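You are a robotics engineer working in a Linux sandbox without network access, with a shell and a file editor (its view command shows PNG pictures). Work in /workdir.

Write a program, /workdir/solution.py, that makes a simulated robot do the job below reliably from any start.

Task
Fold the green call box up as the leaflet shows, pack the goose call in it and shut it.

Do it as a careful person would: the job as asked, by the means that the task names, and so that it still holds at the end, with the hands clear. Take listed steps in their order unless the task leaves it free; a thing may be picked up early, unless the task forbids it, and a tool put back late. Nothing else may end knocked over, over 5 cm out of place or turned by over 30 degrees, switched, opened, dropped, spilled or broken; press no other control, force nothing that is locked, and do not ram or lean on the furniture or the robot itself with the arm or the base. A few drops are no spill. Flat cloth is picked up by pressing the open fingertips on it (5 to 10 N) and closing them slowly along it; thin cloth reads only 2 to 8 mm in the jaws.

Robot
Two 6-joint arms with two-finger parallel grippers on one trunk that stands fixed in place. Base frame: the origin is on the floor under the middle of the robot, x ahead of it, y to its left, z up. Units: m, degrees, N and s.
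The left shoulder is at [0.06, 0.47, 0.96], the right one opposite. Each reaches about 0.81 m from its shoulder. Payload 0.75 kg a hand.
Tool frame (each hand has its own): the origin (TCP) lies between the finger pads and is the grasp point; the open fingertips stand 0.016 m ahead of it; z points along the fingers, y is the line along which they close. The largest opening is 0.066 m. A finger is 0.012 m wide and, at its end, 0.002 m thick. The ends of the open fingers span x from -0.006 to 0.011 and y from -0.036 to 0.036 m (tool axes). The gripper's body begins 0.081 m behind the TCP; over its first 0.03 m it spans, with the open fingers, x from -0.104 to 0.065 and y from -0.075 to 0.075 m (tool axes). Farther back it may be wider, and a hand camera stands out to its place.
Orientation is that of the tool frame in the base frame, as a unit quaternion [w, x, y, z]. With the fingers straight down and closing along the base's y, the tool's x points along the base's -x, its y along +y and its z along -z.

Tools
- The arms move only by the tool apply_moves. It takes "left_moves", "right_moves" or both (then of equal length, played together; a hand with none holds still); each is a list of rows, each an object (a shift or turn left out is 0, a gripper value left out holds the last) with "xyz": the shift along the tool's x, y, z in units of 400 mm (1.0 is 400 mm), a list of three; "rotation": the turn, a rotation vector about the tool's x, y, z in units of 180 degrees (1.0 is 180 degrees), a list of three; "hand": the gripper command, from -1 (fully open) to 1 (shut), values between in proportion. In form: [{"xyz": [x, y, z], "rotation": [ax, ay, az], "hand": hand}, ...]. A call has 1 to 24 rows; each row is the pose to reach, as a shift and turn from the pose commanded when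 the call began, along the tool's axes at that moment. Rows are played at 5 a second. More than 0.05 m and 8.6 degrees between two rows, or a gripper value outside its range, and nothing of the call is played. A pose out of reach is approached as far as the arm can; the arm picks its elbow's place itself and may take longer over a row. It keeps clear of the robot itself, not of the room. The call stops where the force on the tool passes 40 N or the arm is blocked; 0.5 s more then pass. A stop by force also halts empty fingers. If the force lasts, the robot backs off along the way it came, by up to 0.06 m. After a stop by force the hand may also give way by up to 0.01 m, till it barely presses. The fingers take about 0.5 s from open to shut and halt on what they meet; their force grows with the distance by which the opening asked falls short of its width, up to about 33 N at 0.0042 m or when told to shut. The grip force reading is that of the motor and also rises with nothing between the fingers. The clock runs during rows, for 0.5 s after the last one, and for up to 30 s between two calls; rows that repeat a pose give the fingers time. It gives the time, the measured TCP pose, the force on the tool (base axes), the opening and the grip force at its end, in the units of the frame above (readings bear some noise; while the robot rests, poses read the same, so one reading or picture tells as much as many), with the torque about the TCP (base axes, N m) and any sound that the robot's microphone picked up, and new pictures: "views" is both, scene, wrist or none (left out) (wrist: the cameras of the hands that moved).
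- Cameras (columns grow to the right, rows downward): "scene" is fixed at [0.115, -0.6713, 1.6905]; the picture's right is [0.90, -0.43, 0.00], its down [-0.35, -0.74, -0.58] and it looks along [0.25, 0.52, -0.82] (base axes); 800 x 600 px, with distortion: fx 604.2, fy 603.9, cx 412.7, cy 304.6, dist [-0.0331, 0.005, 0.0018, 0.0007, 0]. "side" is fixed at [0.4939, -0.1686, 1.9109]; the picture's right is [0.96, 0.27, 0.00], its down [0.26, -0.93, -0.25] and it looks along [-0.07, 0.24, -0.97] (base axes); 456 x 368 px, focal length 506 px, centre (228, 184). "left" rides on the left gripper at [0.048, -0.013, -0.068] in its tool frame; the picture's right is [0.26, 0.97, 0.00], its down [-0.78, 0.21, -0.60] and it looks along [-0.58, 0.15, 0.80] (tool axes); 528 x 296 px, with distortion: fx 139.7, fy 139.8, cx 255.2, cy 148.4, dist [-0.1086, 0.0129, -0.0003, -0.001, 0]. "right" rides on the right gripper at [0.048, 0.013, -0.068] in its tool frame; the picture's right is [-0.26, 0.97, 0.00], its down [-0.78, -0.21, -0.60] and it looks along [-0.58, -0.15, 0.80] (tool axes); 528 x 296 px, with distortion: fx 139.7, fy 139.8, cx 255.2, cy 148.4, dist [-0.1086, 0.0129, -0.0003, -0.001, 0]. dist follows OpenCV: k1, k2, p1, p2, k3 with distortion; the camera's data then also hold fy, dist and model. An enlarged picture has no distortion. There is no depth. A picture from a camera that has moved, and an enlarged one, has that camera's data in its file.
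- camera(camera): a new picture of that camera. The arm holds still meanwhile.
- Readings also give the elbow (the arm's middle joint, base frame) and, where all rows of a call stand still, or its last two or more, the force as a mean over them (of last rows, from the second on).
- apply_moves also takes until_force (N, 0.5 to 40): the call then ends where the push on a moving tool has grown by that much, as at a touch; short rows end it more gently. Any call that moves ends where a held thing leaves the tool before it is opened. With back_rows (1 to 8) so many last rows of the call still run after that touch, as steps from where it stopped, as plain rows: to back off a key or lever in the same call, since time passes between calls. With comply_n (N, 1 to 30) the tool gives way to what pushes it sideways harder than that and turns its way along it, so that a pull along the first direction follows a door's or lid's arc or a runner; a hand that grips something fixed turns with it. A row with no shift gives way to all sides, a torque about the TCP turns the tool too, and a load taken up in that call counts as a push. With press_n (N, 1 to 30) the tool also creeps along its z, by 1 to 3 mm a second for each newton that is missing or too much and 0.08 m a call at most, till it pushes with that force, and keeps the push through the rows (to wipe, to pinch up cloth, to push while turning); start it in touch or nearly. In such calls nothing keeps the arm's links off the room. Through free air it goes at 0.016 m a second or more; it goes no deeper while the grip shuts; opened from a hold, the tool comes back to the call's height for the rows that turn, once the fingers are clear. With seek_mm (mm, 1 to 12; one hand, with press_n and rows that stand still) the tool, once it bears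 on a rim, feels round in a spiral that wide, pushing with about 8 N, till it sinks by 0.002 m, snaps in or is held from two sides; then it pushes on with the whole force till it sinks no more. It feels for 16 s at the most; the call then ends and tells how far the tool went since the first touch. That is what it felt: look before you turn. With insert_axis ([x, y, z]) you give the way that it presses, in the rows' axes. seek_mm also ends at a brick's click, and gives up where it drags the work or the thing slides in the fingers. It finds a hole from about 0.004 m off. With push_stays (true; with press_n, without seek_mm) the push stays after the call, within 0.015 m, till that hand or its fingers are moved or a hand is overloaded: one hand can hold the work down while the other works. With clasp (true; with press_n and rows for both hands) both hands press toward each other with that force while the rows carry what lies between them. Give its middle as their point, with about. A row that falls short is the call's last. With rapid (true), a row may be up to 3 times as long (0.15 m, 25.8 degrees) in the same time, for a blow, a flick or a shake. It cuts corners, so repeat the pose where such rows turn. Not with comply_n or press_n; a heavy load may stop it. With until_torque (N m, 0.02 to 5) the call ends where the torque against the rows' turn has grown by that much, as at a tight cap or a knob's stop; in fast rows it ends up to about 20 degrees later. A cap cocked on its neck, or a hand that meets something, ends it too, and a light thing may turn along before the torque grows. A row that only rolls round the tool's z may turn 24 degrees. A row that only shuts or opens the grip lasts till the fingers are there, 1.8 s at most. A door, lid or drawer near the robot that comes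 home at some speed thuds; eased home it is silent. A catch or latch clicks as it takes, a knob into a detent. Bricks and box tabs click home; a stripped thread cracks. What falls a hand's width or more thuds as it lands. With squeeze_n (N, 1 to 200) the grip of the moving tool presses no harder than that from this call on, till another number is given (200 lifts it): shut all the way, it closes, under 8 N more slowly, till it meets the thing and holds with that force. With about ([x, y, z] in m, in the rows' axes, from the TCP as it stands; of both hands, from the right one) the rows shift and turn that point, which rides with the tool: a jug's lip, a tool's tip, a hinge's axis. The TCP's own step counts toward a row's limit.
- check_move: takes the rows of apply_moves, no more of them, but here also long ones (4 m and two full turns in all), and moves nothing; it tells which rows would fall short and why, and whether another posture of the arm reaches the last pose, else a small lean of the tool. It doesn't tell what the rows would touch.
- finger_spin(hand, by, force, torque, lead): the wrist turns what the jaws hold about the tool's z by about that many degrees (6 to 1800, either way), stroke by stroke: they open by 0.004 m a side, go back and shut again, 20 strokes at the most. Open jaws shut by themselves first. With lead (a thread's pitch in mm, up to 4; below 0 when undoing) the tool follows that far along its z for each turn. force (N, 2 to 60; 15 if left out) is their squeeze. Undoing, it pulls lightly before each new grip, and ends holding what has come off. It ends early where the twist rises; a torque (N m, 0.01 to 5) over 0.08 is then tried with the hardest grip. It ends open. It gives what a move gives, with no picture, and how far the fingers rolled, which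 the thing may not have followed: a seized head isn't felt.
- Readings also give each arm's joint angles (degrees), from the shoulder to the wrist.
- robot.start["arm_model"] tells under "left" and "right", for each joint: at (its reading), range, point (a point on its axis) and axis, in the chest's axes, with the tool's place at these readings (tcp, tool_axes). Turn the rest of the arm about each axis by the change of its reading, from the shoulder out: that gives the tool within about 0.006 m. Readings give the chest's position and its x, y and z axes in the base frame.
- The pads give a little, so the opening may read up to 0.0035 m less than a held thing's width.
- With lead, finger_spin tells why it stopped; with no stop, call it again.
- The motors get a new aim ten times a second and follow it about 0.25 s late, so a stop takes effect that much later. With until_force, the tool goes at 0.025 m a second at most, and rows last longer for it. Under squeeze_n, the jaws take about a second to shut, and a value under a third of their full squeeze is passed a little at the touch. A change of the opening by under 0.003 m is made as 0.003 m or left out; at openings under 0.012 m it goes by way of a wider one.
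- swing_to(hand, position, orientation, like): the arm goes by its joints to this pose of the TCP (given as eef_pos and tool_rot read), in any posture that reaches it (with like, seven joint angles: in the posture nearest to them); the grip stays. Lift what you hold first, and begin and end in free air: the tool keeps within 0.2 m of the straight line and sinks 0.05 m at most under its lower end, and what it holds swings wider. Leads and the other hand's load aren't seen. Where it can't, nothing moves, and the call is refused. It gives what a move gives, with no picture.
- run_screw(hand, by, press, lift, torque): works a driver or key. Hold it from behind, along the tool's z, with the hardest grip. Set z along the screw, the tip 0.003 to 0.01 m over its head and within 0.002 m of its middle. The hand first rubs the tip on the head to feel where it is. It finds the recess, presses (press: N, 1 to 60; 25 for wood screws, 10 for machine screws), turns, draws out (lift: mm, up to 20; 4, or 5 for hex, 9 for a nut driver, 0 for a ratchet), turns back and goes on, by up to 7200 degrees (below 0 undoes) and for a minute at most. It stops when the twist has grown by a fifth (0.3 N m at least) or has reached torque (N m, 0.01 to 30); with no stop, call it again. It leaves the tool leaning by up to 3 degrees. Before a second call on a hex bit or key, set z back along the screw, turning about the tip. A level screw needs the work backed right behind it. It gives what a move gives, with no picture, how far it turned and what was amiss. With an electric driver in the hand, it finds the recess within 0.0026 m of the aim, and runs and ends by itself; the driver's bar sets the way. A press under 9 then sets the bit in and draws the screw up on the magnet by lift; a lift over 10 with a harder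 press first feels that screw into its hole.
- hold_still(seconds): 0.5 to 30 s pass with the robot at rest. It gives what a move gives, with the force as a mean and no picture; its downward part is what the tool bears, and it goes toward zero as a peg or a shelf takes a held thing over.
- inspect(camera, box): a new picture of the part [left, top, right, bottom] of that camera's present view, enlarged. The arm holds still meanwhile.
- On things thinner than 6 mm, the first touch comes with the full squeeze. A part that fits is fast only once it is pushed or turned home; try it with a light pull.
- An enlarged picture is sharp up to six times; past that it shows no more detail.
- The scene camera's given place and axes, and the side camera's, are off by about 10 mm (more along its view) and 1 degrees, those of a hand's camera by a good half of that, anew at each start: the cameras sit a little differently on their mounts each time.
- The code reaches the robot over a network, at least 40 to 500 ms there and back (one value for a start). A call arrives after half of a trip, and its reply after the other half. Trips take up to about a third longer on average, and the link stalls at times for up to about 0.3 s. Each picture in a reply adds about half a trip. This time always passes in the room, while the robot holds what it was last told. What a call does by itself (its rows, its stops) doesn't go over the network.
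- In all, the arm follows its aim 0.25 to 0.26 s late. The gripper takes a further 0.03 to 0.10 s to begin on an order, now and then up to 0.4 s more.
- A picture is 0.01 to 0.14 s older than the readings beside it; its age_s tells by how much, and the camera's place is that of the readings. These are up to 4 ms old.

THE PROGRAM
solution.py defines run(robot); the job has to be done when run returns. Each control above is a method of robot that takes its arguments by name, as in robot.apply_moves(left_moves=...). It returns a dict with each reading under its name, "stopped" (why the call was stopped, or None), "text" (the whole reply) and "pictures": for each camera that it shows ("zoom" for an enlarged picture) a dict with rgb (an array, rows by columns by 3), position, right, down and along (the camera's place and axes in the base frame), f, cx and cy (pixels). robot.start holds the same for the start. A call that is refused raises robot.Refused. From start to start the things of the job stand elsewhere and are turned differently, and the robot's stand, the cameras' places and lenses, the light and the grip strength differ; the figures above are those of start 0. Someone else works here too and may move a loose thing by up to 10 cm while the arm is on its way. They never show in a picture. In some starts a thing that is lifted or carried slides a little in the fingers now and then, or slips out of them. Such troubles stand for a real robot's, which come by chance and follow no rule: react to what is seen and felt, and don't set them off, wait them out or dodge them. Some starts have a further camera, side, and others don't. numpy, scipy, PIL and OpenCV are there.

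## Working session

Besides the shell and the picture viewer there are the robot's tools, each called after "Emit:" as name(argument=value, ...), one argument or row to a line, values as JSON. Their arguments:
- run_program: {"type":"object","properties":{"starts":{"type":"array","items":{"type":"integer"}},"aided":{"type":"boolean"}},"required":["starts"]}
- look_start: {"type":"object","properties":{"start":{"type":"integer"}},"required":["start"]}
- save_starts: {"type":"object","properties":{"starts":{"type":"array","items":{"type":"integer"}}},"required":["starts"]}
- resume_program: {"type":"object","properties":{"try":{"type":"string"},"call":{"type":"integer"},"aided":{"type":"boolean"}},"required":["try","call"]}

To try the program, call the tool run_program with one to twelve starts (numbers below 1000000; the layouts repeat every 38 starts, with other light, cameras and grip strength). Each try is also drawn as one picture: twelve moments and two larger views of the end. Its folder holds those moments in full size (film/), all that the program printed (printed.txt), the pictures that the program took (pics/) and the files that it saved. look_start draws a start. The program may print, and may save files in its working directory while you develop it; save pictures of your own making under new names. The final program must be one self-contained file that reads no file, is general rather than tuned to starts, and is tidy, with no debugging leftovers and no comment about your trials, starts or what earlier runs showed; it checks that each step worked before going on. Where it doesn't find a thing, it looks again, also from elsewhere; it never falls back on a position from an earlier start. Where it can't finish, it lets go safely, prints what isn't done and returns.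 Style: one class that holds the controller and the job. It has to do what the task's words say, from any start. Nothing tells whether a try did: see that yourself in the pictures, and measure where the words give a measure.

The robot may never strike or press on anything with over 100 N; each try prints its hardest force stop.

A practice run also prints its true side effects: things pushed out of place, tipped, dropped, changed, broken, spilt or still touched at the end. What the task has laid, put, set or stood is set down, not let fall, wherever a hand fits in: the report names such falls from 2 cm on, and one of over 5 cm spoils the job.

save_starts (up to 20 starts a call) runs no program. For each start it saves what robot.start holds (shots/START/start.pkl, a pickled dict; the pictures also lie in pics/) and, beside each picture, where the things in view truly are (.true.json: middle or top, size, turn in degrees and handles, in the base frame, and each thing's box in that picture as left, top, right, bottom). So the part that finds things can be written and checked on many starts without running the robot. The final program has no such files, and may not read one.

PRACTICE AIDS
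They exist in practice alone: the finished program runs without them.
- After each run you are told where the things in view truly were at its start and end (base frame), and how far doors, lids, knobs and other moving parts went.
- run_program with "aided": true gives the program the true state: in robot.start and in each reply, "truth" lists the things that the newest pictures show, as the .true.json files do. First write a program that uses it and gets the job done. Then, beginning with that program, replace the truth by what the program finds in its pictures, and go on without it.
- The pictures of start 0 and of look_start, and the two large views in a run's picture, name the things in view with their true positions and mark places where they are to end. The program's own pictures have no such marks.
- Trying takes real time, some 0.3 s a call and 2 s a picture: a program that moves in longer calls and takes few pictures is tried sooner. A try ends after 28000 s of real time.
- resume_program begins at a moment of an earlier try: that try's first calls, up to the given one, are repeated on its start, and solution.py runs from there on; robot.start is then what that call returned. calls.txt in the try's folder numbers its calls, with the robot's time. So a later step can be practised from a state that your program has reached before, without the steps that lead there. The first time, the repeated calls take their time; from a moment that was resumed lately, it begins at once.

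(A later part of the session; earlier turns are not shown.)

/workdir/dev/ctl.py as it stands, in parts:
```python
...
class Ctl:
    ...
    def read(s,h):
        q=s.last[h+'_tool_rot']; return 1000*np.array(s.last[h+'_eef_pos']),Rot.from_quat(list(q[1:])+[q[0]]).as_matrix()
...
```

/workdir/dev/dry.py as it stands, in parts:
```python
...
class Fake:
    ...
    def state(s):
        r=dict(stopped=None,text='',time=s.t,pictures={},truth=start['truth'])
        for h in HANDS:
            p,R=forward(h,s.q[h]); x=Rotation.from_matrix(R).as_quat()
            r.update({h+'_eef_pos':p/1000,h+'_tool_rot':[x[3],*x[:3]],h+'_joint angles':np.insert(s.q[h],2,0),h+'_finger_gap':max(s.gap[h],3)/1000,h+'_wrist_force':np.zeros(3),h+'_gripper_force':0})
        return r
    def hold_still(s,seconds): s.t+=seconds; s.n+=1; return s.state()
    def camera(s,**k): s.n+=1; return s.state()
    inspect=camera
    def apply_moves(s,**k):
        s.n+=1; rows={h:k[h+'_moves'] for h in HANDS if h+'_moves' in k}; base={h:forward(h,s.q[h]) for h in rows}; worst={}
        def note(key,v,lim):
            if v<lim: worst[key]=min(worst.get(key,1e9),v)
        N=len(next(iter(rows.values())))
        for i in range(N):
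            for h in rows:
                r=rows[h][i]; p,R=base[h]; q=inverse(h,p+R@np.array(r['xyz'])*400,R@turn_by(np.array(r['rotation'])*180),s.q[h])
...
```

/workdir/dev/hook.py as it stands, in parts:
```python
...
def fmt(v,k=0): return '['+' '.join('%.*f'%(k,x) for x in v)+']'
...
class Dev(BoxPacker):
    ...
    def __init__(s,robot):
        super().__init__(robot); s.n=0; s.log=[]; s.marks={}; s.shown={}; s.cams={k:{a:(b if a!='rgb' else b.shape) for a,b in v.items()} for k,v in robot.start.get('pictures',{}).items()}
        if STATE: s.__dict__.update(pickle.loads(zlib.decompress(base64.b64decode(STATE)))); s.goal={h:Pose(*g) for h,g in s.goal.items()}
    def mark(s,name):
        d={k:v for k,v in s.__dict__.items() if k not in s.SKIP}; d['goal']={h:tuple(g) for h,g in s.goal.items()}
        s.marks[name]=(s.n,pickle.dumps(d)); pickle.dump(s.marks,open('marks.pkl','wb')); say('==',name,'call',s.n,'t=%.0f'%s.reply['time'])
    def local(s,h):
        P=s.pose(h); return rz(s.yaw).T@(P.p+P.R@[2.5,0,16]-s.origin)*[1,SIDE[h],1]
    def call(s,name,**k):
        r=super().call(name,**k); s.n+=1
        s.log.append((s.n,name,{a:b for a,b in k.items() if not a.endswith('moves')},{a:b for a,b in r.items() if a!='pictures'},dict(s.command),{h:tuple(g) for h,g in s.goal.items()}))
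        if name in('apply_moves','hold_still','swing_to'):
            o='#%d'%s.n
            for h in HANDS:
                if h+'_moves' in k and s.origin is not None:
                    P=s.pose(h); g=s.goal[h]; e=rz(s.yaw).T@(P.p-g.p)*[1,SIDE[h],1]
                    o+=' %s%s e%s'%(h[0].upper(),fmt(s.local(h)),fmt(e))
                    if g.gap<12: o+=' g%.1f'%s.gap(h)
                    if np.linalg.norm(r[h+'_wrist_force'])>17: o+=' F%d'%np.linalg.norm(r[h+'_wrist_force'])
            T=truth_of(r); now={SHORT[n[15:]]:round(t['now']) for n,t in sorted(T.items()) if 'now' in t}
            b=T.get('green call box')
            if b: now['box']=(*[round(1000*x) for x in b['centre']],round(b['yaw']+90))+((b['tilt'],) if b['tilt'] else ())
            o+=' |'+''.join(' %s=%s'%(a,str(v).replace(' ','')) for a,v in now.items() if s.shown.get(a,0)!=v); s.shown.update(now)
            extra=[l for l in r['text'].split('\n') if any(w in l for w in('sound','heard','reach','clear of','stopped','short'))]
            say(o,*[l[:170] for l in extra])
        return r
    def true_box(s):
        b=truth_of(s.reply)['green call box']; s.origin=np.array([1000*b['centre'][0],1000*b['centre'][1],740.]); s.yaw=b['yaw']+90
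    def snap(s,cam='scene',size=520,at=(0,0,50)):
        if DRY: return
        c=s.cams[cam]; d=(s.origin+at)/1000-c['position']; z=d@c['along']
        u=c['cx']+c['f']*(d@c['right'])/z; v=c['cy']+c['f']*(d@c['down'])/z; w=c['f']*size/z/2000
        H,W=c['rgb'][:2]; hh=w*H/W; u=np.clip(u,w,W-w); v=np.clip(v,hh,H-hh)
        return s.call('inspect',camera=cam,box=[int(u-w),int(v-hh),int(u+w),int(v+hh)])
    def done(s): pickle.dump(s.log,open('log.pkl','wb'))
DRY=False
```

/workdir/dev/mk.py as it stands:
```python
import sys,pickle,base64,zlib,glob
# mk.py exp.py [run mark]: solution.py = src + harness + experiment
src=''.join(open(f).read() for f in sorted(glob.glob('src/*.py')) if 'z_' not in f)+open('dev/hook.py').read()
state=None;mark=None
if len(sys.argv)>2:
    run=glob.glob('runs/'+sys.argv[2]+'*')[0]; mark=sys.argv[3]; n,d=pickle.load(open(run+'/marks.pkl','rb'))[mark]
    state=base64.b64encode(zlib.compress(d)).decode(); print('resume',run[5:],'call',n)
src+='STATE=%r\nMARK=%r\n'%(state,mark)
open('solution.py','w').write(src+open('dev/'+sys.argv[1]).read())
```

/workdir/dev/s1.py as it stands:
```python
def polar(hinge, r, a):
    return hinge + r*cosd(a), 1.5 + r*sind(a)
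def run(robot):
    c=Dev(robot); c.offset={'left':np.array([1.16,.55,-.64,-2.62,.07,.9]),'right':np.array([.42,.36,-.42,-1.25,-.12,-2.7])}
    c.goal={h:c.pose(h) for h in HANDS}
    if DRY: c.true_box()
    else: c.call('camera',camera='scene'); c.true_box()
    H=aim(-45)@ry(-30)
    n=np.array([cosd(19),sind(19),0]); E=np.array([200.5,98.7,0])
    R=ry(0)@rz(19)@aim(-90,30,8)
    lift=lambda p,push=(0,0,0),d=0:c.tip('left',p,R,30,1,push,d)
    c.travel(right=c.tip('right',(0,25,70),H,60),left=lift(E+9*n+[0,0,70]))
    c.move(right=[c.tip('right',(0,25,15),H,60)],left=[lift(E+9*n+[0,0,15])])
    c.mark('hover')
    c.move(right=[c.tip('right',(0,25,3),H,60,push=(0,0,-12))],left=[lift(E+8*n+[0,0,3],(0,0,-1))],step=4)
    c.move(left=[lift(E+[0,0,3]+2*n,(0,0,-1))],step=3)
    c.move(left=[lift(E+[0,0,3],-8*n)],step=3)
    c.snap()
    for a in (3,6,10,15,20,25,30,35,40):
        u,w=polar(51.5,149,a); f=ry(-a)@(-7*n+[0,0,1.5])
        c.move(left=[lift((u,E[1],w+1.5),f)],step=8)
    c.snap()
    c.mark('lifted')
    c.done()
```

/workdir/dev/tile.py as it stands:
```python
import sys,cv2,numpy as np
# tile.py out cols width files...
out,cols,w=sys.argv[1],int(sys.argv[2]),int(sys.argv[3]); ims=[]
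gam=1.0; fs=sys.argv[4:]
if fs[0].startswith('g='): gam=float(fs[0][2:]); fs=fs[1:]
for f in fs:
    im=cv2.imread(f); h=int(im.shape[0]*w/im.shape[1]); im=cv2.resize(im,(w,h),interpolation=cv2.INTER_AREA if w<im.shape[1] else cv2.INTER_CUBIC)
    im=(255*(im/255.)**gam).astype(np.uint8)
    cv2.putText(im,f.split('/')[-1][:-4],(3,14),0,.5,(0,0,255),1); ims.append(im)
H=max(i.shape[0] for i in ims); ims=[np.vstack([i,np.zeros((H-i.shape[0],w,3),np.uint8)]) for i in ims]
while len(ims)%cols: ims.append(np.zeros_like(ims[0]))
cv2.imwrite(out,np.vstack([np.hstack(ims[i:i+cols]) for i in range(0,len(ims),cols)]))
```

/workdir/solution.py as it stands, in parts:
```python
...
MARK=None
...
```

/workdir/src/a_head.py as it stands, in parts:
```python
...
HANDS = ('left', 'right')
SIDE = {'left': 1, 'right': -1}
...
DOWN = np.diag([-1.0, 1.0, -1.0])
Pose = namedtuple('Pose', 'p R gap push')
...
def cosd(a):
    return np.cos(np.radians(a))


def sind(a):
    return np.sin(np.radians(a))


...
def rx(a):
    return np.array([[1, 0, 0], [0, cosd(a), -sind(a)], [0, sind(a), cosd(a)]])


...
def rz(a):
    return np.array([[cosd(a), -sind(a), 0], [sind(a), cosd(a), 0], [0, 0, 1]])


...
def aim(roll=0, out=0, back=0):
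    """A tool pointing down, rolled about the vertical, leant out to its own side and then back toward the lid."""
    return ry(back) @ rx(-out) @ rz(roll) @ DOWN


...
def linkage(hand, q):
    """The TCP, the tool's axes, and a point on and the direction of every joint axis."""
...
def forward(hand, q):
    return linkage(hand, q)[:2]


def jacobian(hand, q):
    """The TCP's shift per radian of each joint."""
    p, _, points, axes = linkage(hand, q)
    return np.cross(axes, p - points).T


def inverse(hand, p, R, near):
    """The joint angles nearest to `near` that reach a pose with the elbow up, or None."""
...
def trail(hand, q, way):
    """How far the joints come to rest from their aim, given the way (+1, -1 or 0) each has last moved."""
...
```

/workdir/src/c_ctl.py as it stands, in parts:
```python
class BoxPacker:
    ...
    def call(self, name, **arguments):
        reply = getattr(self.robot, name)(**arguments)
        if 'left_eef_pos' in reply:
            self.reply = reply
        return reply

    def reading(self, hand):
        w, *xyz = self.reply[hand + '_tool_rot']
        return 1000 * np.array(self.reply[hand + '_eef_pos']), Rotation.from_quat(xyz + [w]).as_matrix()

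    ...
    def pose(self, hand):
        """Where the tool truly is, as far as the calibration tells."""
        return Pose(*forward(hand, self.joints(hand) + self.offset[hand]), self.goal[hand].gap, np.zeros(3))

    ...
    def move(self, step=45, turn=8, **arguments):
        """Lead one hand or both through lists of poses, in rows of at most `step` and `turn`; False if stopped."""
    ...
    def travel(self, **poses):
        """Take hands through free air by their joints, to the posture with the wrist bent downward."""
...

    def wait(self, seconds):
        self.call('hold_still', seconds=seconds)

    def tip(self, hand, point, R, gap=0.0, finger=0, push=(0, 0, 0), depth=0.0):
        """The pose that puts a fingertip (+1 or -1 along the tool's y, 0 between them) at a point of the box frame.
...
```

```bash
cd /workdir && cat runs/013_start8/out.txt; ls runs/013_start8/pics; python3 dev/tile.py /tmp/t.png 2 600 runs/013_start8/pics/*zoom*.png
```

```text
#2 L[200 94 83] e[5 -3 10] R[1 21 79] e[0 -3 8] | box=(348,35,741,0)
#3 L[197 94 25] e[2 -3 8] R[1 22 23] e[1 -3 8] |
== hover call 3 t=5
#4 L[197 93 13] e[3 -3 8] R[-2 27 4] e[-2 2 2] |
#5 L[192 91 14] e[4 -3 9] F21 |
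#6 L[177 80 12] e[-9 -13 7] F19 |
#8 L[178 83 19] e[-8 -11 6] |
#9 L[179 83 28] e[-6 -11 7] F19 |
#10 L[177 83 38] e[-7 -10 7] F18 |
#11 L[173 85 49] e[-8 -9 5] |
#12 L[170 85 61] e[-7 -9 5] F18 |
#13 L[165 85 72] e[-7 -9 4] F19 |
#14 L[159 86 83] e[-7 -8 4] F17 |
#15 L[152 86 94] e[-7 -7 3] F18 |
#16 L[142 88 103] e[-9 -6 2] |
== lifted call 17 t=20
000_left.json
000_left.png
000_right.json
000_right.png
000_scene.json
000_scene.png
000_side.json
000_side.png
001_scene.json
001_scene.png
008_zoom.json
008_zoom.png
020_zoom.json
020_zoom.png
```

View /tmp/t.png

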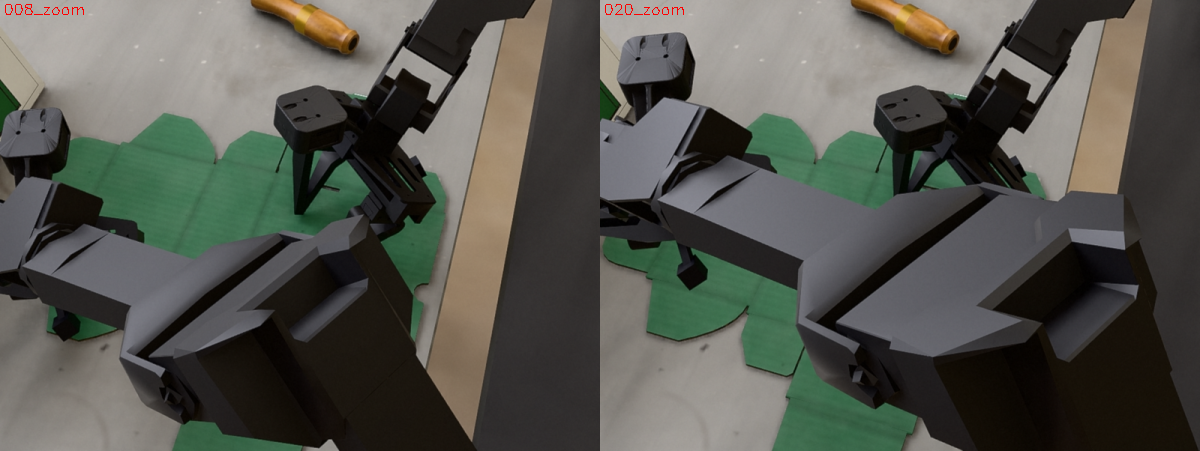

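```bash
cd /workdir && python3 - <<'EOF'
s=open('src/c_ctl.py').read()
s=s.replace('''    def wait(self, seconds):''','''    def take_over(self, hand):
        """Make the pose that the hand reads its commanded pose, from which all rows count."""
        self.command[hand] = self.reading(hand)
        self.call('swing_to', hand=hand, position=list(self.reply[hand + '_eef_pos']),
                  orientation=list(self.reply[hand + '_tool_rot']))
        self.goal[hand], self.way[hand] = self.pose(hand), np.zeros(6)

    def wait(self, seconds):''')
open('src/c_ctl.py','w').write(s)
s=open('dev/dry.py').read()
s=s.replace("    inspect=camera","    inspect=swing_to=camera")
open('dev/dry.py','w').write(s)
s=open('dev/s1.py').read()
s=s.replace("    c.goal={h:c.pose(h) for h in HANDS}\n","    for h in HANDS: c.take_over(h)\n")
open('dev/s1.py','w').write(s)
EOF
python3 dev/mk.py s1.py && python3 dev/dry.py 8
```

```text
== hover call 4 t=4
== lifted call 16 t=17
time 17 calls 16
```

Emit:
run_program(
  starts=[8],
  aided=true,
)

```text
start 8: the program ran to its end; ended at 22 s after 19 calls; force stops 0; side effects: call box is still touched; picture: runs/014_start8/film.png
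truly, at the start (base frame, m): green call box middle [0.348, 0.035, 0.741], turned -90.0 degrees; goose call middle [0.434, -0.28, 0.756], turned -23.0 degrees; green call box inside top [0.352, 0.035, 0.743], turned -90.0 degrees; green call box left outer wall middle [0.348, 0.164, 0.741], turned to -0.0 degrees (shut 90.0, open 0.0); green call box left front ear middle [0.267, 0.153, 0.741], turned to -0.0 degrees (shut 90.0, open 0.0); green call box left wall top middle [0.348, 0.198, 0.741], turned to -0.0 degrees (shut 90.0, open 0.0); green call box left back ear middle [0.428, 0.152, 0.741], turned to 0.0 degrees (shut 90.0, open 0.0); green call box front wall middle [0.266, 0.035, 0.741], turned to 0.0 degrees (shut 90.0, open 0.0); green call box left inner wall middle [0.348, 0.231, 0.741], turned to -0.0 degrees (shut 90.0, open 0.0); green call box right inner wall middle [0.347, -0.161, 0.741], turned to -0.0 degrees (shut 90.0, open 0.0); green call box right wall top middle [0.347, -0.128, 0.741], turned to -0.0 degrees (shut 90.0, open 0.0); green call box back wall middle [0.43, 0.035, 0.741], turned to -0.0 degrees (shut 90.0, open 0.0); green call box right outer wall middle [0.347, -0.094, 0.741], turned to -0.0 degrees (shut 90.0, open 0.0); green call box right front ear middle [0.267, -0.082, 0.741], turned to -0.0 degrees (shut 90.0, open 0.0); green call box left lid wing middle [0.51, 0.144, 0.741], turned to 0.0 degrees (shut 90.0, open 0.0); green call box right back ear middle [0.428, -0.083, 0.741], turned to 0.0 degrees (shut 90.0, open 0.0)
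truly, at the end (base frame, m): green call box middle [0.348, 0.037, 0.741], turned -90.0 degrees; goose call middle [0.434, -0.28, 0.756], turned -23.0 degrees; green call box inside top [0.352, 0.037, 0.743], turned -90.0 degrees; green call box front wall middle [0.266, 0.037, 0.742], turned to 0.1 degrees (shut 90.0, open 0.0); green call box back wall middle [0.43, 0.038, 0.742], turned to 0.6 degrees (shut 90.0, open 0.0); green call box right outer wall middle [0.349, -0.092, 0.742], turned to 0.0 degrees (shut 90.0, open 0.0); green call box left lid wing middle [0.51, 0.148, 0.742], turned to 0.9 degrees (shut 90.0, open 0.0); green call box right front ear middle [0.268, -0.081, 0.742], turned to 0.0 degrees (shut 90.0, open 0.0); green call box right back ear middle [0.429, -0.079, 0.742], turned to 0.0 degrees (shut 90.0, open 0.0); green call box left back ear middle [0.428, 0.156, 0.742], turned to 0.0 degrees (shut 90.0, open 0.0); green call box right wall top middle [0.349, -0.125, 0.742], turned to -0.0 degrees (shut 90.0, open 0.0); green call box lid middle [0.51, 0.039, 0.742], turned to -0.9 degrees (shut 90.0, open 0.0); green call box left outer wall middle [0.347, 0.166, 0.742], turned to 0.2 degrees (shut 90.0, open 0.0); green call box right inner wall middle [0.349, -0.158, 0.742], turned to -0.0 degrees (shut 90.0, open 0.0); green call box left front ear middle [0.267, 0.154, 0.742], turned to 0.0 degrees (shut 90.0, open 0.0); green call box tuck flap middle [0.587, 0.039, 0.742], turned to -0.1 degrees (shut 90.0, open 0.0)
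truly, parts that move: green call box left outer wall turns from 90 (shut) to 0 (open) degrees: -0 at the start, -0 to 0.2 on the way, 0.2 at the end; green call box left front ear turns from 90 (shut) to 0 (open) degrees: -0 at the start, -0 to -0 on the way, 0 at the end; green call box left wall top turns from 90 (shut) to 0 (open) degrees: -0 at the start, -0 to -0 on the way, -0 at the end; green call box left back ear turns from 90 (shut) to 0 (open) degrees: 0 at the start, 0 to 0 on the way, 0 at the end; green call box front wall turns from 90 (shut) to 0 (open) degrees: 0 at the start, 0 to 0.1 on the way, 0.1 at the end; green call box left inner wall turns from 90 (shut) to 0 (open) degrees: -0 at the start, -0 to -0 on the way, -0 at the end; green call box right inner wall turns from 90 (shut) to 0 (open) degrees: -0 at the start, -0 to -0 on the way, -0 at the end; green call box right wall top turns from 90 (shut) to 0 (open) degrees: -0 at the start, -0 to -0 on the way, -0 at the end
```

```bash
cd /workdir && cat runs/014_start8/out.txt; python3 dev/tile.py /tmp/t.png 2 600 runs/014_start8/pics/*zoom*.png
```

```text
#1 | box=(348,35,741,0)
#2 |
#4 L[197 98 73] e[2 1 1] R[-2 25 69] e[-2 0 -1] |
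#5 L[194 99 16] e[-1 2 -1] R[-2 26 14] e[-2 1 -1] |
== hover call 5 t=7
#6 L[194 98 5] e[0 1 -0] R[-3 28 4] e[-3 3 1] F27 | box=(348,36,741,0)
#7 L[190 97 4] e[2 3 -1] F21 |
#8 L[186 97 6] e[-1 3 0] F24 | box=(348,37,741,0)
#10 L[185 98 12] e[-1 4 -1] | B=2 Lw=1 Lid=1
#11 L[185 98 18] e[-0 4 -2] F22 | B=4 Lid=2
#12 L[184 98 29] e[-0 4 -2] F21 | B=6 Lw=3 Lid=4
#13 L[181 99 41] e[-0 5 -3] F22 | B=10 Lw=4 Lid=7
#14 L[165 87 51] e[-12 -7 -5] F18 | B=1 Lw=1 Lid=-1
#15 L[162 89 63] e[-10 -5 -5] F18 |
#16 L[156 90 73] e[-10 -4 -7] F18 |
#17 L[149 90 84] e[-10 -4 -7] F18 |
#18 L[141 90 94] e[-10 -4 -7] |
== lifted call 19 t=21
```

```bash
cd /workdir && cat dev/lay.py | head -40; ls /tmp/*.png | head -30
```

```text
import sys; sys.path.insert(0,'dev')
from rect import *; from vis0 import POLY
ims=[]; k=.004
for s in range(38):
    d=pickle.load(open(f'shots/{s}/start.pkl','rb'))
    X,Y=np.meshgrid(np.arange(.95,.05,-k),np.arange(.5,-.55,-k),indexing='ij')
    P=np.stack([X,Y,X*0+.742],-1)
    c=d['pictures']['side']; uv=proj(c,P).astype(np.float32)
    im=cv2.remap(c['rgb'],uv[...,0],uv[...,1],cv2.INTER_LINEAR)
    im=(255*(im/255.)**.75).astype(np.uint8)
    Q=POLY/1000+[.33,0]; q=np.c_[(.5-Q[:,1])/k,(.95-Q[:,0])/k]
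    cv2.polylines(im,[np.round(q).astype(np.int32)],True,(255,255,0),1)
    cv2.putText(im,str(s),(5,25),0,0.7,(255,0,0),2); ims.append(im)
while len(ims)%7: ims.append(ims[0]*0)
cv2.imwrite('out/a.png',np.vstack([np.hstack(ims[i:i+7]) for i in range(0,len(ims),7)])[...,::-1])
/tmp/t.png
```

```bash
cd /workdir && python3 - <<'EOF'
s=open('dev/lay.py').read()
s=s.replace("k=.004","k=.005").replace("np.arange(.5,-.55,-k)","np.arange(.6,-.55,-k)").replace("Q=POLY/1000+[.33,0]; q=np.c_[(.5-Q[:,1])/k","Q=POLY[:,::-1]/1000+[.33,.03]; q=np.c_[(.6-Q[:,1])/k")
open('dev/lay2.py','w').write(s)
EOF
python3 dev/lay2.py
```

```text
(no output)
```

View /workdir/out/a.png

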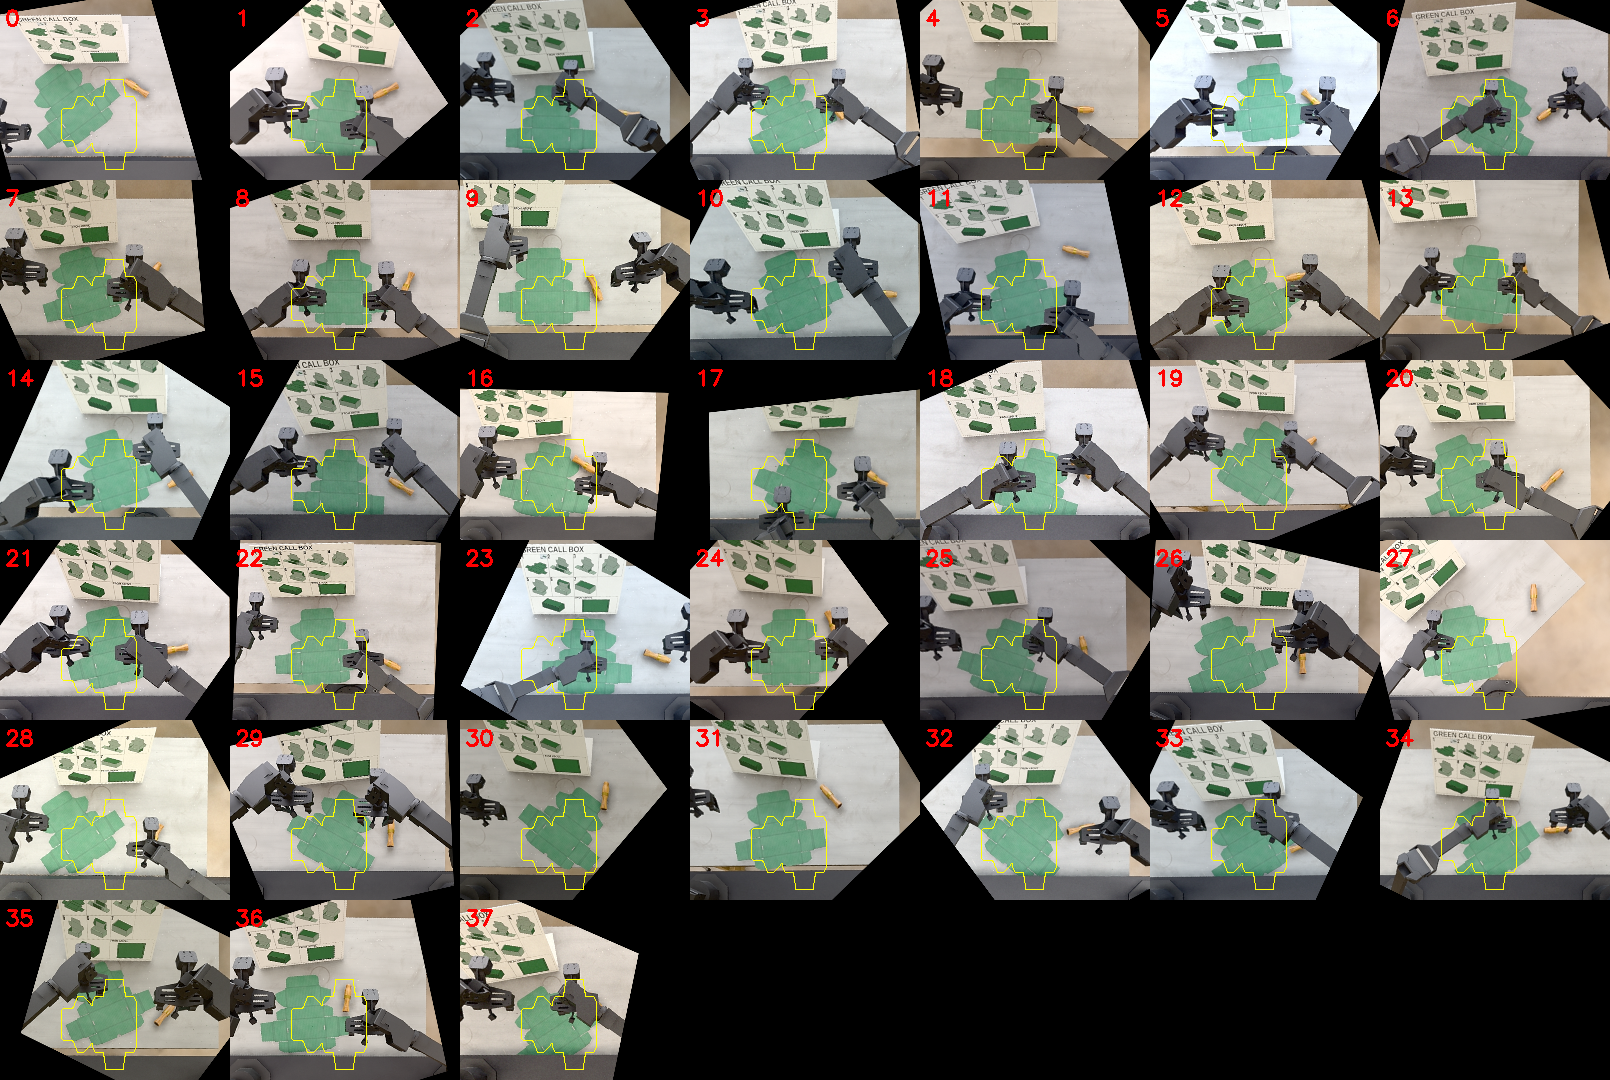

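```bash
cd /workdir && cat > dev/stiff2.py <<'EOF'
import sys,pickle,glob
exec(open('src/a_head.py').read())
np.set_printoptions(precision=2,suppress=True,linewidth=150)
E=[];T=[]
for run in sys.argv[1:]:
  for d in glob.glob('runs/'+run+'*'):
    for n,name,k,r,cmd,goal,*_ in pickle.load(open(d+'/log.pkl','rb')):
        if name!='apply_moves' or r['stopped']: continue
        for h in HANDS:
            q=np.delete(np.array(r[h+'_joint angles'],float),2); J=np.radians(jacobian(h,q))
            q=q+J.T@np.linalg.solve(J@J.T+2*np.eye(3),1000*np.array(r[h+'_eef_pos'])-forward(h,q)[0])
            qc=inverse(h,*cmd[h],q); ax=linkage(h,q)[3]
            tau=-(jacobian(h,q).T@r[h+'_wrist_force']/1000+ax@r[h+'_torque'])
            E.append(qc-q+trail(h,q,np.zeros(6))); T.append(tau)
E=np.array(E);T=np.array(T); print(len(E))
for j in range(6):
    A=np.c_[np.radians(E[:,j]),np.ones(len(E))]; x=np.linalg.lstsq(A,T[:,j],rcond=None)[0]; print(j,x,'res',np.std(A@x-T[:,j]).round(2),'err range',E[:,j].min().round(2),E[:,j].max().round(2),'tau',T[:,j].min().round(2),T[:,j].max().round(2))
EOF
python3 dev/stiff2.py 014 010 011; python3 dev/stiff2.py 014;  python3 - <<'EOF'
import pickle,numpy as np
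for n,name,k,r,cmd,goal in pickle.load(open('/workdir/runs/014_start8/log.pkl','rb'))[4:12]:
    if name=='apply_moves': print(n,r['right_wrist_force'],np.round(cmd['right'][0]-1000*np.array(r['right_eef_pos']),1),r['left_wrist_force'],np.round(cmd['left'][0]-1000*np.array(r['left_eef_pos']),1))
EOF
```

```text
126
0 [56.77  0.15] res 0.8 err range -0.3 1.53 tau -1.7 3.76
1 [194.56  -0.01] res 1.37 err range -1.12 3.66 tau -3.82 12.95
2 [257.5   -0.31] res 1.01 err range -0.78 1.05 tau -3.87 5.29
3 [ 0.32 -0.03] res 0.39 err range -0.67 1.01 tau -0.74 0.91
4 [187.64   0.7 ] res 1.2 err range -1.17 0.5 tau -3.66 4.31
5 [-1.74 -0.01] res 0.06 err range -0.96 1.05 tau -0.19 0.16
28
0 [121.54   0.34] res 0.76 err range -0.13 1.53 tau -1.7 3.76
1 [193.86   1.36] res 1.33 err range -1.12 2.97 tau -2.34 12.95
2 [334.8   -0.31] res 1.25 err range 0.05 1.05 tau -3.87 5.29
3 [ 4.09 -0.02] res 0.24 err range -0.24 0.96 tau -0.51 0.48
4 [165.15   1.55] res 1.6 err range -0.78 0.5 tau -3.06 4.31
5 [ 0.47 -0.03] res 0.06 err range -0.9 1.05 tau -0.13 0.16
5 [0.6, 1.1, 5.4] [2.4 2.9 3.5] [-1.6, -0.2, 3.9] [ 3.3 -1.6  4. ]
6 [-4.9, -7.9, 26.2] [ -2.8  -6.8 -18.2] [2.6, -0.1, 8.5] [-0.1 -2.8  1.5]
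7 [-5.1, -8.4, 27.8] [ -2.8  -6.9 -18.2] [18.1, -7.5, -7.7] [ 4.1 -6.9 22.2]
8 [-4.7, -8.0, 24.8] [ -2.7  -7.4 -18.2] [22.0, -6.7, -7.5] [ -5.7 -15.7  17.8]
10 [-4.1, -7.2, 23.3] [ -2.6  -7.7 -18.2] [9.1, -2.8, -7.8] [ -2.4 -12.9  21.3]
11 [-5.3, -7.2, 25.4] [ -2.6  -7.7 -18.2] [18.9, -7.2, -8.8] [ -3.2 -13.1  21.6]
12 [-5.0, -7.7, 25.4] [ -2.6  -7.8 -18.2] [19.0, -6.2, -8.1] [ -5.3 -14.5  20.5]
```

```bash
cd /workdir && cat > dev/s2.py <<'EOF'
def wall(sign, r, a):
    """A place on the outer face of the back (+1) or front (-1) wall, and the face's inward normal."""
    n=np.array([-sign*sind(a),0,cosd(a)])
    return np.array([sign*(51.5+r*cosd(a)),0,1.5+r*sind(a)])-1.5*n, n
def moment(a): return .95*np.radians(min(a,14+.43*(a-14)))
def turn_blank(c):
    o0,y0=c.origin.copy(),c.yaw; o1,y1=np.array([335,40,740.]),90
    def pins(t,w,f=0):
        o=o0+t*(o1-o0); B=rz(y0+t*(y1-y0)); out={}
        for h in HANDS:
            s=SIDE[h]; R=rx(-20*s)@DOWN
            out[h]=Pose(o+B@[80*s,75*s,w]-R@[2.5,0,16],R,0.,np.array([0,0,-f]))
        return out
    c.travel(**pins(0,60)); c.move(**{h:[p] for h,p in pins(0,12).items()})
    c.move(step=4,**{h:[p] for h,p in pins(0,3,6).items()})
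    P=[pins(t,3,6) for t in np.linspace(0,1,20)[1:]]
    c.move(**{h:[p[h] for p in P] for h in HANDS})
    c.move(**{h:[pins(1,12)[h],pins(1,80)[h]] for h in HANDS})
    c.true_box()
def front(c):
    H=aim(0,0,38); R=aim(90,0,-50); V=np.array([0,22,0])
    hold=lambda w,f=0:c.tip('left',(0,-22,w),H,60,push=(0,0,-f))
    fin=lambda p,gap,push=(0,0,0):c.tip('right',p+V,R,gap,1,push)
    c.travel(left=hold(70),right=fin([-125,0,70],55))
    c.move(left=[hold(12)],right=[fin([-125,0,10],55)])
    c.move(step=4,left=[hold(3,18)],right=[fin([-122,0,0],55,(0,0,-1))])
    c.move(step=4,right=[fin([-108,0,0],55,(2,0,-1))])
    c.move(step=4,right=[fin([-92,0,0],55,(5,0,0))])
    c.mark('under')
    for a,g in((15,50),(30,40),(45,30),(60,25),(75,25),(90,25),(105,25),(120,25),(130,25),(140,25)):
        p,n=wall(-1,44,a); c.move(step=6,right=[fin(p,g,n*moment(a)/.044*.8)])
    c.snap()
    c.mark('front')
def run(robot):
    c=Dev(robot)
    if not MARK:
        c.offset={'left':np.array([1.16,.55,-.64,-2.62,.07,.9]),'right':np.array([.42,.36,-.42,-1.25,-.12,-2.7])}
        for h in HANDS: c.take_over(h)
        c.true_box(); turn_blank(c)
        if DRY: c.origin,c.yaw=np.array([335,40,740.]),90
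        c.call('camera',camera='scene'); c.mark('turned')
    front(c)
    c.done()
EOF
python3 dev/mk.py s2.py && python3 dev/dry.py 8
```

```text
== turned call 8 t=10
  #10 {'left table': 6}
== under call 13 t=19
  #20 {'hands': 22}
== front call 23 t=30
time 30 calls 23
```

```bash
cd /workdir && sed -i 's/H=aim(0,0,38)/H=aim(0,0,35)/; s/hold=lambda w,f=0:c.tip(.left.,(0,-22,w)/hold=lambda w,f=0:c.tip("left",(4,-22,w)/' dev/s2.py && python3 dev/mk.py s2.py && python3 dev/dry.py 8
cat > dev/o.sh <<'EOF'
#!/bin/bash
# show the newest run's log (from a mark on) and tile its zooms
d=$(ls -d runs/* | tail -1); echo $d; tail -n ${1:-200} $d/out.txt; grep -A12 Traceback $d/printed.txt
ls $d/pics/*zoom*.png >/dev/null 2>&1 && python3 dev/tile.py /tmp/t.png ${2:-2} ${3:-600} $d/pics/*zoom*.png
EOF
chmod +x dev/o.sh
```

```text
== turned call 8 t=10
== under call 13 t=19
  #20 {'hands': 20}
  #21 {'hands': 21}
== front call 23 t=30
time 30 calls 23
```

Emit:
run_program(
  starts=[8],
  aided=true,
)

```text
start 8: the program ran to its end; ended at 35 s after 24 calls; force stops 1, the hardest at 40 N; side effects: call box is still touched; picture: runs/015_start8/film.png
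truly, at the start (base frame, m): green call box middle [0.348, 0.035, 0.741], turned -90.0 degrees; goose call middle [0.434, -0.28, 0.756], turned -23.0 degrees; green call box inside top [0.352, 0.035, 0.743], turned -90.0 degrees; green call box left outer wall middle [0.348, 0.164, 0.741], turned to -0.0 degrees (shut 90.0, open 0.0); green call box left front ear middle [0.267, 0.153, 0.741], turned to -0.0 degrees (shut 90.0, open 0.0); green call box left wall top middle [0.348, 0.198, 0.741], turned to -0.0 degrees (shut 90.0, open 0.0); green call box left back ear middle [0.428, 0.152, 0.741], turned to 0.0 degrees (shut 90.0, open 0.0); green call box front wall middle [0.266, 0.035, 0.741], turned to 0.0 degrees (shut 90.0, open 0.0); green call box left inner wall middle [0.348, 0.231, 0.741], turned to -0.0 degrees (shut 90.0, open 0.0); green call box right inner wall middle [0.347, -0.161, 0.741], turned to -0.0 degrees (shut 90.0, open 0.0); green call box right wall top middle [0.347, -0.128, 0.741], turned to -0.0 degrees (shut 90.0, open 0.0); green call box back wall middle [0.43, 0.035, 0.741], turned to -0.0 degrees (shut 90.0, open 0.0); green call box right outer wall middle [0.347, -0.094, 0.741], turned to -0.0 degrees (shut 90.0, open 0.0); green call box right front ear middle [0.267, -0.082, 0.741], turned to -0.0 degrees (shut 90.0, open 0.0); green call box left lid wing middle [0.51, 0.144, 0.741], turned to 0.0 degrees (shut 90.0, open 0.0); green call box right back ear middle [0.428, -0.083, 0.741], turned to 0.0 degrees (shut 90.0, open 0.0)
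truly, at the end (base frame, m): green call box middle [0.349, 0.059, 0.741], turned -32.0 degrees; goose call middle [0.434, -0.28, 0.756], turned -23.0 degrees; green call box inside top [0.351, 0.062, 0.743], turned -32.0 degrees; green call box front wall middle [0.305, -0.01, 0.742], turned to 0.2 degrees (shut 90.0, open 0.0); green call box back wall middle [0.393, 0.128, 0.742], turned to 0.0 degrees (shut 90.0, open 0.0); green call box right outer wall middle [0.458, -0.01, 0.742], turned to 0.3 degrees (shut 90.0, open 0.0); green call box right front ear middle [0.405, -0.072, 0.742], turned to 0.3 degrees (shut 90.0, open 0.0); green call box right back ear middle [0.491, 0.064, 0.742], turned to 0.3 degrees (shut 90.0, open 0.0); green call box right wall top middle [0.487, -0.028, 0.742], turned to 0.0 degrees (shut 90.0, open 0.0); green call box lid middle [0.436, 0.196, 0.742], turned to -0.0 degrees (shut 90.0, open 0.0); green call box left outer wall middle [0.24, 0.128, 0.742], turned to 0.6 degrees (shut 90.0, open 0.0); green call box left back ear middle [0.293, 0.19, 0.742], turned to 0.4 degrees (shut 90.0, open 0.0); green call box left front ear middle [0.207, 0.054, 0.742], turned to 0.1 degrees (shut 90.0, open 0.0); green call box right lid wing middle [0.528, 0.138, 0.742], turned to 0.1 degrees (shut 90.0, open 0.0); green call box right inner wall middle [0.514, -0.046, 0.742], turned to 0.0 degrees (shut 90.0, open 0.0); green call box left wall top middle [0.211, 0.146, 0.742], turned to -0.0 degrees (shut 90.0, open 0.0)
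truly, parts that move: green call box left outer wall turns from 90 (shut) to 0 (open) degrees: -0 at the start, -0 to 0.6 on the way, 0.6 at the end; green call box left front ear turns from 90 (shut) to 0 (open) degrees: -0 at the start, -0 to 0.1 on the way, 0.1 at the end; green call box left wall top turns from 90 (shut) to 0 (open) degrees: -0 at the start, -0 to -0 on the way, -0 at the end; green call box left back ear turns from 90 (shut) to 0 (open) degrees: 0 at the start, 0 to 0.4 on the way, 0.4 at the end; green call box front wall turns from 90 (shut) to 0 (open) degrees: 0 at the start, 0 to 0.2 on the way, 0.2 at the end; green call box left inner wall turns from 90 (shut) to 0 (open) degrees: -0 at the start, -0 to -0 on the way, 0 at the end; green call box right inner wall turns from 90 (shut) to 0 (open) degrees: -0 at the start, -0 to -0 on the way, 0 at the end; green call box right wall top turns from 90 (shut) to 0 (open) degrees: -0 at the start, -0 to -0 on the way, 0 at the end
```

```bash
cd /workdir && dev/o.sh
```

```text
runs/015_start8
#1 | box=(348,35,741,0)
#2 |
#3 L[80 76 58] e[0 1 -2] g0.0 R[-82 74 60] e[-2 -1 1] g0.0 |
#4 L[79 76 11] e[-1 1 -1] g0.0 R[-83 75 12] e[-3 0 -0] g0.0 |
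#5 L[79 77 3] e[-1 2 -0] g0.0 F17 R[-84 77 2] e[-4 2 -1] g0.0 |
#6 L[-86 87 3] e[2 2 0] g0.0 R[57 73 2] e[-5 -2 -1] g0.0 F18 | box=(346,56,742,57)
#7 L[-87 85 80] e[1 -0 -0] g0.0 R[64 76 84] e[2 1 4] g0.0 |
== turned call 8 t=13
#9 L[5 -23 69] e[0 -1 -1] R[-107 22 91] e[1 0 -0] |
#10 L[4 -22 10] e[-0 -0 -2] R[-107 22 31] e[0 -0 -0] |
#11 L[5 -21 5] e[1 1 2] F29 R[-105 21 21] e[-1 -0 -0] | box=(346,56,741,57)
#12 R[-92 21 21] e[-2 -1 -0] F24 |
#13 R[-90 21 21] e[-15 -1 0] | Lo=1 box=(349,59,741,58) stopped in row 3 (left hand): the force on the tool passed its limit at 40 N (the readings are from after the stop); the commanded pose is now the measured one
== under call 13 t=22
#14 R[-71 22 46] e[7 -0 15] |
#15 R[-69 22 56] e[8 -0 18] |
#16 R[-63 21 65] e[11 -1 22] |
#17 R[-54 21 73] e[13 -0 24] |
#18 R[-42 21 78] e[14 -1 24] |
#19 R[-33 22 76] e[11 -0 21] |
#20 R[-24 22 71] e[9 -0 16] |
#21 R[-18 22 57] e[4 0 7] |
#22 R[-16 22 44] e[1 1 -1] |
#23 R[-14 24 31] e[-3 2 -9] |
== front call 24 t=35
```

```bash
cd /workdir && python3 - <<'EOF'
s=open('dev/hook.py').read()
s=s.replace("P=s.pose(h); return rz(s.yaw).T@(P.p+P.R@[2.5,0,16]-s.origin)","P=s.pose(h); return rz(s.yaw).T@(P.p+P.R@[2.5,s.fing.get(h,0)*s.goal[h].gap/2,16]-s.origin)")
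s=s.replace("s.n=0; s.log=[];","s.n=0; s.fing={}; s.log=[];")
s=s.replace("    def true_box(s):","    def tip(s,hand,point,R,gap=0.,finger=0,*a,**k):\n        s.fing[hand]=finger*SIDE[hand]; return super().tip(hand,point,R,gap,finger,*a,**k)\n    def true_box(s):")
s=s.replace("if np.linalg.norm(r[h+'_wrist_force'])>17: o+=' F%d'%np.linalg.norm(r[h+'_wrist_force'])","if np.linalg.norm(r[h+'_wrist_force'])>FMIN: o+=' F'+fmt(rz(s.yaw).T@r[h+'_wrist_force']*[1,SIDE[h],1])")
s=s.replace("DRY=False","DRY=False; FMIN=20")
open('dev/hook.py','w').write(s)
s=open('dev/s2.py').read()
s=s.replace("""    c.move(step=4,**{h:[p] for h,p in pins(0,3,6).items()})
    P=[pins(t,3,6) for t in np.linspace(0,1,20)[1:]]
    c.move(**{h:[p[h] for p in P] for h in HANDS})
""","""    c.mark('pins')
    c.move(step=4,**{h:[p] for h,p in pins(0,3,10).items()})
    for t0 in np.arange(0,1,1/9):
        P=[pins(t0+t,3,10) for t in (1/27,2/27,3/27)]
        c.move(**{h:[p[h] for p in P] for h in HANDS})
""").replace("rx(-20*s)@DOWN","rx(-12*s)@DOWN")
i=s.index("    c.move(step=4,left=[hold(3,18)]"); j=s.index("    c.snap()")
s=s[:i]+"""    c.move(step=4,left=[hold(3,12)],right=[fin([-119,0,1.5],55,(0,0,-1))])
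    c.move(step=3,right=[fin([-113,0,1.5],55,(1,0,-1))])
    c.move(step=3,right=[fin([-112,0,1.5],55,(9,0,0))])
    c.mark('butt')
    for a in (3,6,10,15,20,25,30,35,40):
        p,n=wall(-1,60.5,a); c.move(step=3,right=[fin(p+1.5*n,55,n*moment(a)/.06+9*np.array([cosd(a),0,-sind(a)]))])
"""+s[j:]
s=s.replace("def run(robot):\n","def run(robot):\n    global FMIN; FMIN=0\n")
open('dev/s2.py','w').write(s)
EOF
python3 dev/mk.py s2.py && python3 dev/dry.py 8
```

```text
== pins call 4 t=3
== turned call 16 t=17
== butt call 21 t=25
== front call 30 t=35
time 35 calls 30
```

Emit:
run_program(
  starts=[8],
  aided=true,
)

```text
start 8: the program ran to its end; ended at 41 s after 31 calls; force stops 0; side effects: call box is still touched; picture: runs/016_start8/film.png
truly, at the start (base frame, m): green call box middle [0.348, 0.035, 0.741], turned -90.0 degrees; goose call middle [0.434, -0.28, 0.756], turned -23.0 degrees; green call box inside top [0.352, 0.035, 0.743], turned -90.0 degrees; green call box left outer wall middle [0.348, 0.164, 0.741], turned to -0.0 degrees (shut 90.0, open 0.0); green call box left front ear middle [0.267, 0.153, 0.741], turned to -0.0 degrees (shut 90.0, open 0.0); green call box left wall top middle [0.348, 0.198, 0.741], turned to -0.0 degrees (shut 90.0, open 0.0); green call box left back ear middle [0.428, 0.152, 0.741], turned to 0.0 degrees (shut 90.0, open 0.0); green call box front wall middle [0.266, 0.035, 0.741], turned to 0.0 degrees (shut 90.0, open 0.0); green call box left inner wall middle [0.348, 0.231, 0.741], turned to -0.0 degrees (shut 90.0, open 0.0); green call box right inner wall middle [0.347, -0.161, 0.741], turned to -0.0 degrees (shut 90.0, open 0.0); green call box right wall top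 middle [0.347, -0.128, 0.741], turned to -0.0 degrees (shut 90.0, open 0.0); green call box back wall middle [0.43, 0.035, 0.741], turned to -0.0 degrees (shut 90.0, open 0.0); green call box right outer wall middle [0.347, -0.094, 0.741], turned to -0.0 degrees (shut 90.0, open 0.0); green call box right front ear middle [0.267, -0.082, 0.741], turned to -0.0 degrees (shut 90.0, open 0.0); green call box left lid wing middle [0.51, 0.144, 0.741], turned to 0.0 degrees (shut 90.0, open 0.0); green call box right back ear middle [0.428, -0.083, 0.741], turned to 0.0 degrees (shut 90.0, open 0.0)
truly, at the end (base frame, m): green call box middle [0.349, 0.064, 0.741], turned -28.0 degrees; goose call middle [0.434, -0.28, 0.756], turned -23.0 degrees; green call box inside top [0.35, 0.067, 0.743], turned -28.0 degrees; green call box back wall middle [0.386, 0.136, 0.741], turned to 0.0 degrees (shut 90.0, open 0.0); green call box front wall middle [0.311, -0.009, 0.742], turned to 0.3 degrees (shut 90.0, open 0.0); green call box right outer wall middle [0.463, 0.004, 0.742], turned to 0.1 degrees (shut 90.0, open 0.0); green call box right back ear middle [0.49, 0.081, 0.742], turned to 0.2 degrees (shut 90.0, open 0.0); green call box right front ear middle [0.416, -0.062, 0.742], turned to 0.0 degrees (shut 90.0, open 0.0); green call box right wall top middle [0.493, -0.012, 0.742], turned to -0.0 degrees (shut 90.0, open 0.0); green call box lid middle [0.424, 0.208, 0.742], turned to 0.0 degrees (shut 90.0, open 0.0); green call box left outer wall middle [0.234, 0.123, 0.742], turned to 0.0 degrees (shut 90.0, open 0.0); green call box left back ear middle [0.282, 0.189, 0.742], turned to 0.1 degrees (shut 90.0, open 0.0); green call box left front ear middle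 [0.207, 0.046, 0.742], turned to 0.1 degrees (shut 90.0, open 0.0); green call box right lid wing middle [0.521, 0.157, 0.742], turned to 0.1 degrees (shut 90.0, open 0.0); green call box right inner wall middle [0.522, -0.027, 0.742], turned to -0.0 degrees (shut 90.0, open 0.0); green call box left wall top middle [0.204, 0.139, 0.742], turned to 0.0 degrees (shut 90.0, open 0.0)
truly, parts that move: green call box left outer wall turns from 90 (shut) to 0 (open) degrees: -0 at the start, -0 to -0 on the way, 0 at the end; green call box left front ear turns from 90 (shut) to 0 (open) degrees: -0 at the start, -0 to 0.1 on the way, 0.1 at the end; green call box left wall top turns from 90 (shut) to 0 (open) degrees: -0 at the start, -0 to -0 on the way, 0 at the end; green call box left back ear turns from 90 (shut) to 0 (open) degrees: 0 at the start, 0 to 0.1 on the way, 0.1 at the end; green call box front wall turns from 90 (shut) to 0 (open) degrees: 0 at the start, 0 to 6 on the way, 0.3 at the end; green call box left inner wall turns from 90 (shut) to 0 (open) degrees: -0 at the start, -0 to -0 on the way, 0 at the end; green call box right inner wall turns from 90 (shut) to 0 (open) degrees: -0 at the start, -0 to -0 on the way, -0 at the end; green call box right wall top turns from 90 (shut) to 0 (open) degrees: -0 at the start, -0 to -0 on the way, -0 at the end
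```

```bash
cd /workdir && dev/o.sh
```

```text
runs/016_start8
#1 | box=(348,35,741,0)
#2 |
#3 L[80 77 57] e[-0 1 -3] g0.0 F[3 -3 4] R[-81 75 60] e[-1 0 -0] g0.0 F[1 -1 5] |
#4 L[80 76 11] e[-0 1 -1] g0.0 F[2 -3 4] R[-82 76 12] e[-2 1 -0] g0.0 F[0 -0 5] |
== pins call 4 t=5
#5 L[78 78 2] e[-2 3 -1] g0.0 F[-9 7 23] R[-83 79 1] e[-3 4 -2] g0.0 F[-2 6 19] |
#6 L[66 88 3] e[2 0 -0] g0.0 F[12 -10 2] R[-79 84 2] e[-12 -4 -1] g0.0 F[5 -10 -2] | box=(346,36,741,3)
#7 L[50 101 3] e[3 2 -0] g0.0 F[11 -8 3] R[-57 99 2] e[-4 2 -1] g0.0 F[-5 4 -0] | box=(347,37,742,10)
#8 L[33 110 3] e[5 4 -0] g0.0 F[13 -6 1] R[-51 98 2] e[-15 -6 -1] g0.0 F[-12 9 18] | box=(345,42,741,13)
#9 L[16 117 3] e[8 6 -0] g0.0 F[12 -4 3] R[-40 97 2] e[-20 -10 -2] g0.0 F[-12 6 16] | box=(347,46,741,18)
#10 L[-5 118 3] e[8 6 0] g0.0 F[12 -4 4] R[-19 98 1] e[-17 -9 -2] g0.0 F[-12 7 14] | box=(350,50,741,26)
#11 L[-25 115 3] e[8 5 0] g0.0 F[11 -5 2] R[0 96 1] e[-16 -8 -2] g0.0 F[-13 8 18] | box=(351,53,741,35)
#12 L[-45 111 3] e[8 6 0] g0.0 F[9 -5 2] R[20 90 2] e[-13 -7 -1] g0.0 F[-12 9 18] | box=(351,57,741,44)
#13 L[-64 102 3] e[7 5 0] g0.0 F[9 -4 2] R[37 83 2] e[-11 -4 -1] g0.0 F[-12 10 18] | box=(349,60,741,53)
#14 L[-89 86 4] e[-1 1 1] g0.0 F[-3 4 3] R[53 71 1] e[-8 -4 -2] g0.0 F[-12 12 17] | box=(348,64,742,62)
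#15 L[-87 83 81] e[1 -2 1] g0.0 F[-1 1 -8] R[64 76 84] e[2 1 4] g0.0 F[0 -0 -7] |
== turned call 16 t=21
#17 L[5 -21 69] e[1 1 -1] F[2 13 3] R[-125 22 68] e[0 -0 -2] F[10 2 -8] |
#18 L[5 -22 10] e[1 0 -2] F[2 11 5] R[-125 21 10] e[0 -0 -0] F[-7 1 5] |
#19 L[5 -21 5] e[1 1 2] F[4 4 24] R[-121 23 0] e[-1 1 -2] F[-9 -0 10] | box=(348,64,741,62)
#20 R[-114 23 0] e[-1 1 -1] F[-13 -1 8] |
#21 R[-111 23 2] e[1 0 0] F[-10 2 -9] |
== butt call 21 t=29
#22 R[-110 23 3] e[2 0 -1] F[5 2 -12] | F=1
#23 R[-111 22 8] e[1 0 0] F[4 1 -15] | F=6
#24 R[-108 21 16] e[3 -1 4] F[-1 -1 -9] | F=0
#25 R[-101 20 27] e[8 -2 10] F[0 0 -10] |
#26 R[-98 21 32] e[10 -1 10] F[-1 -1 -9] | box=(349,64,741,62)
#27 R[-96 21 37] e[9 -1 10] F[-0 -0 -10] |
#28 R[-95 21 41] e[8 -1 10] F[0 0 -9] |
#29 R[-92 21 46] e[8 -1 10] F[-0 -0 -10] |
#30 R[-89 22 49] e[8 -0 9] F[-1 -0 -9] |
== front call 31 t=40
```

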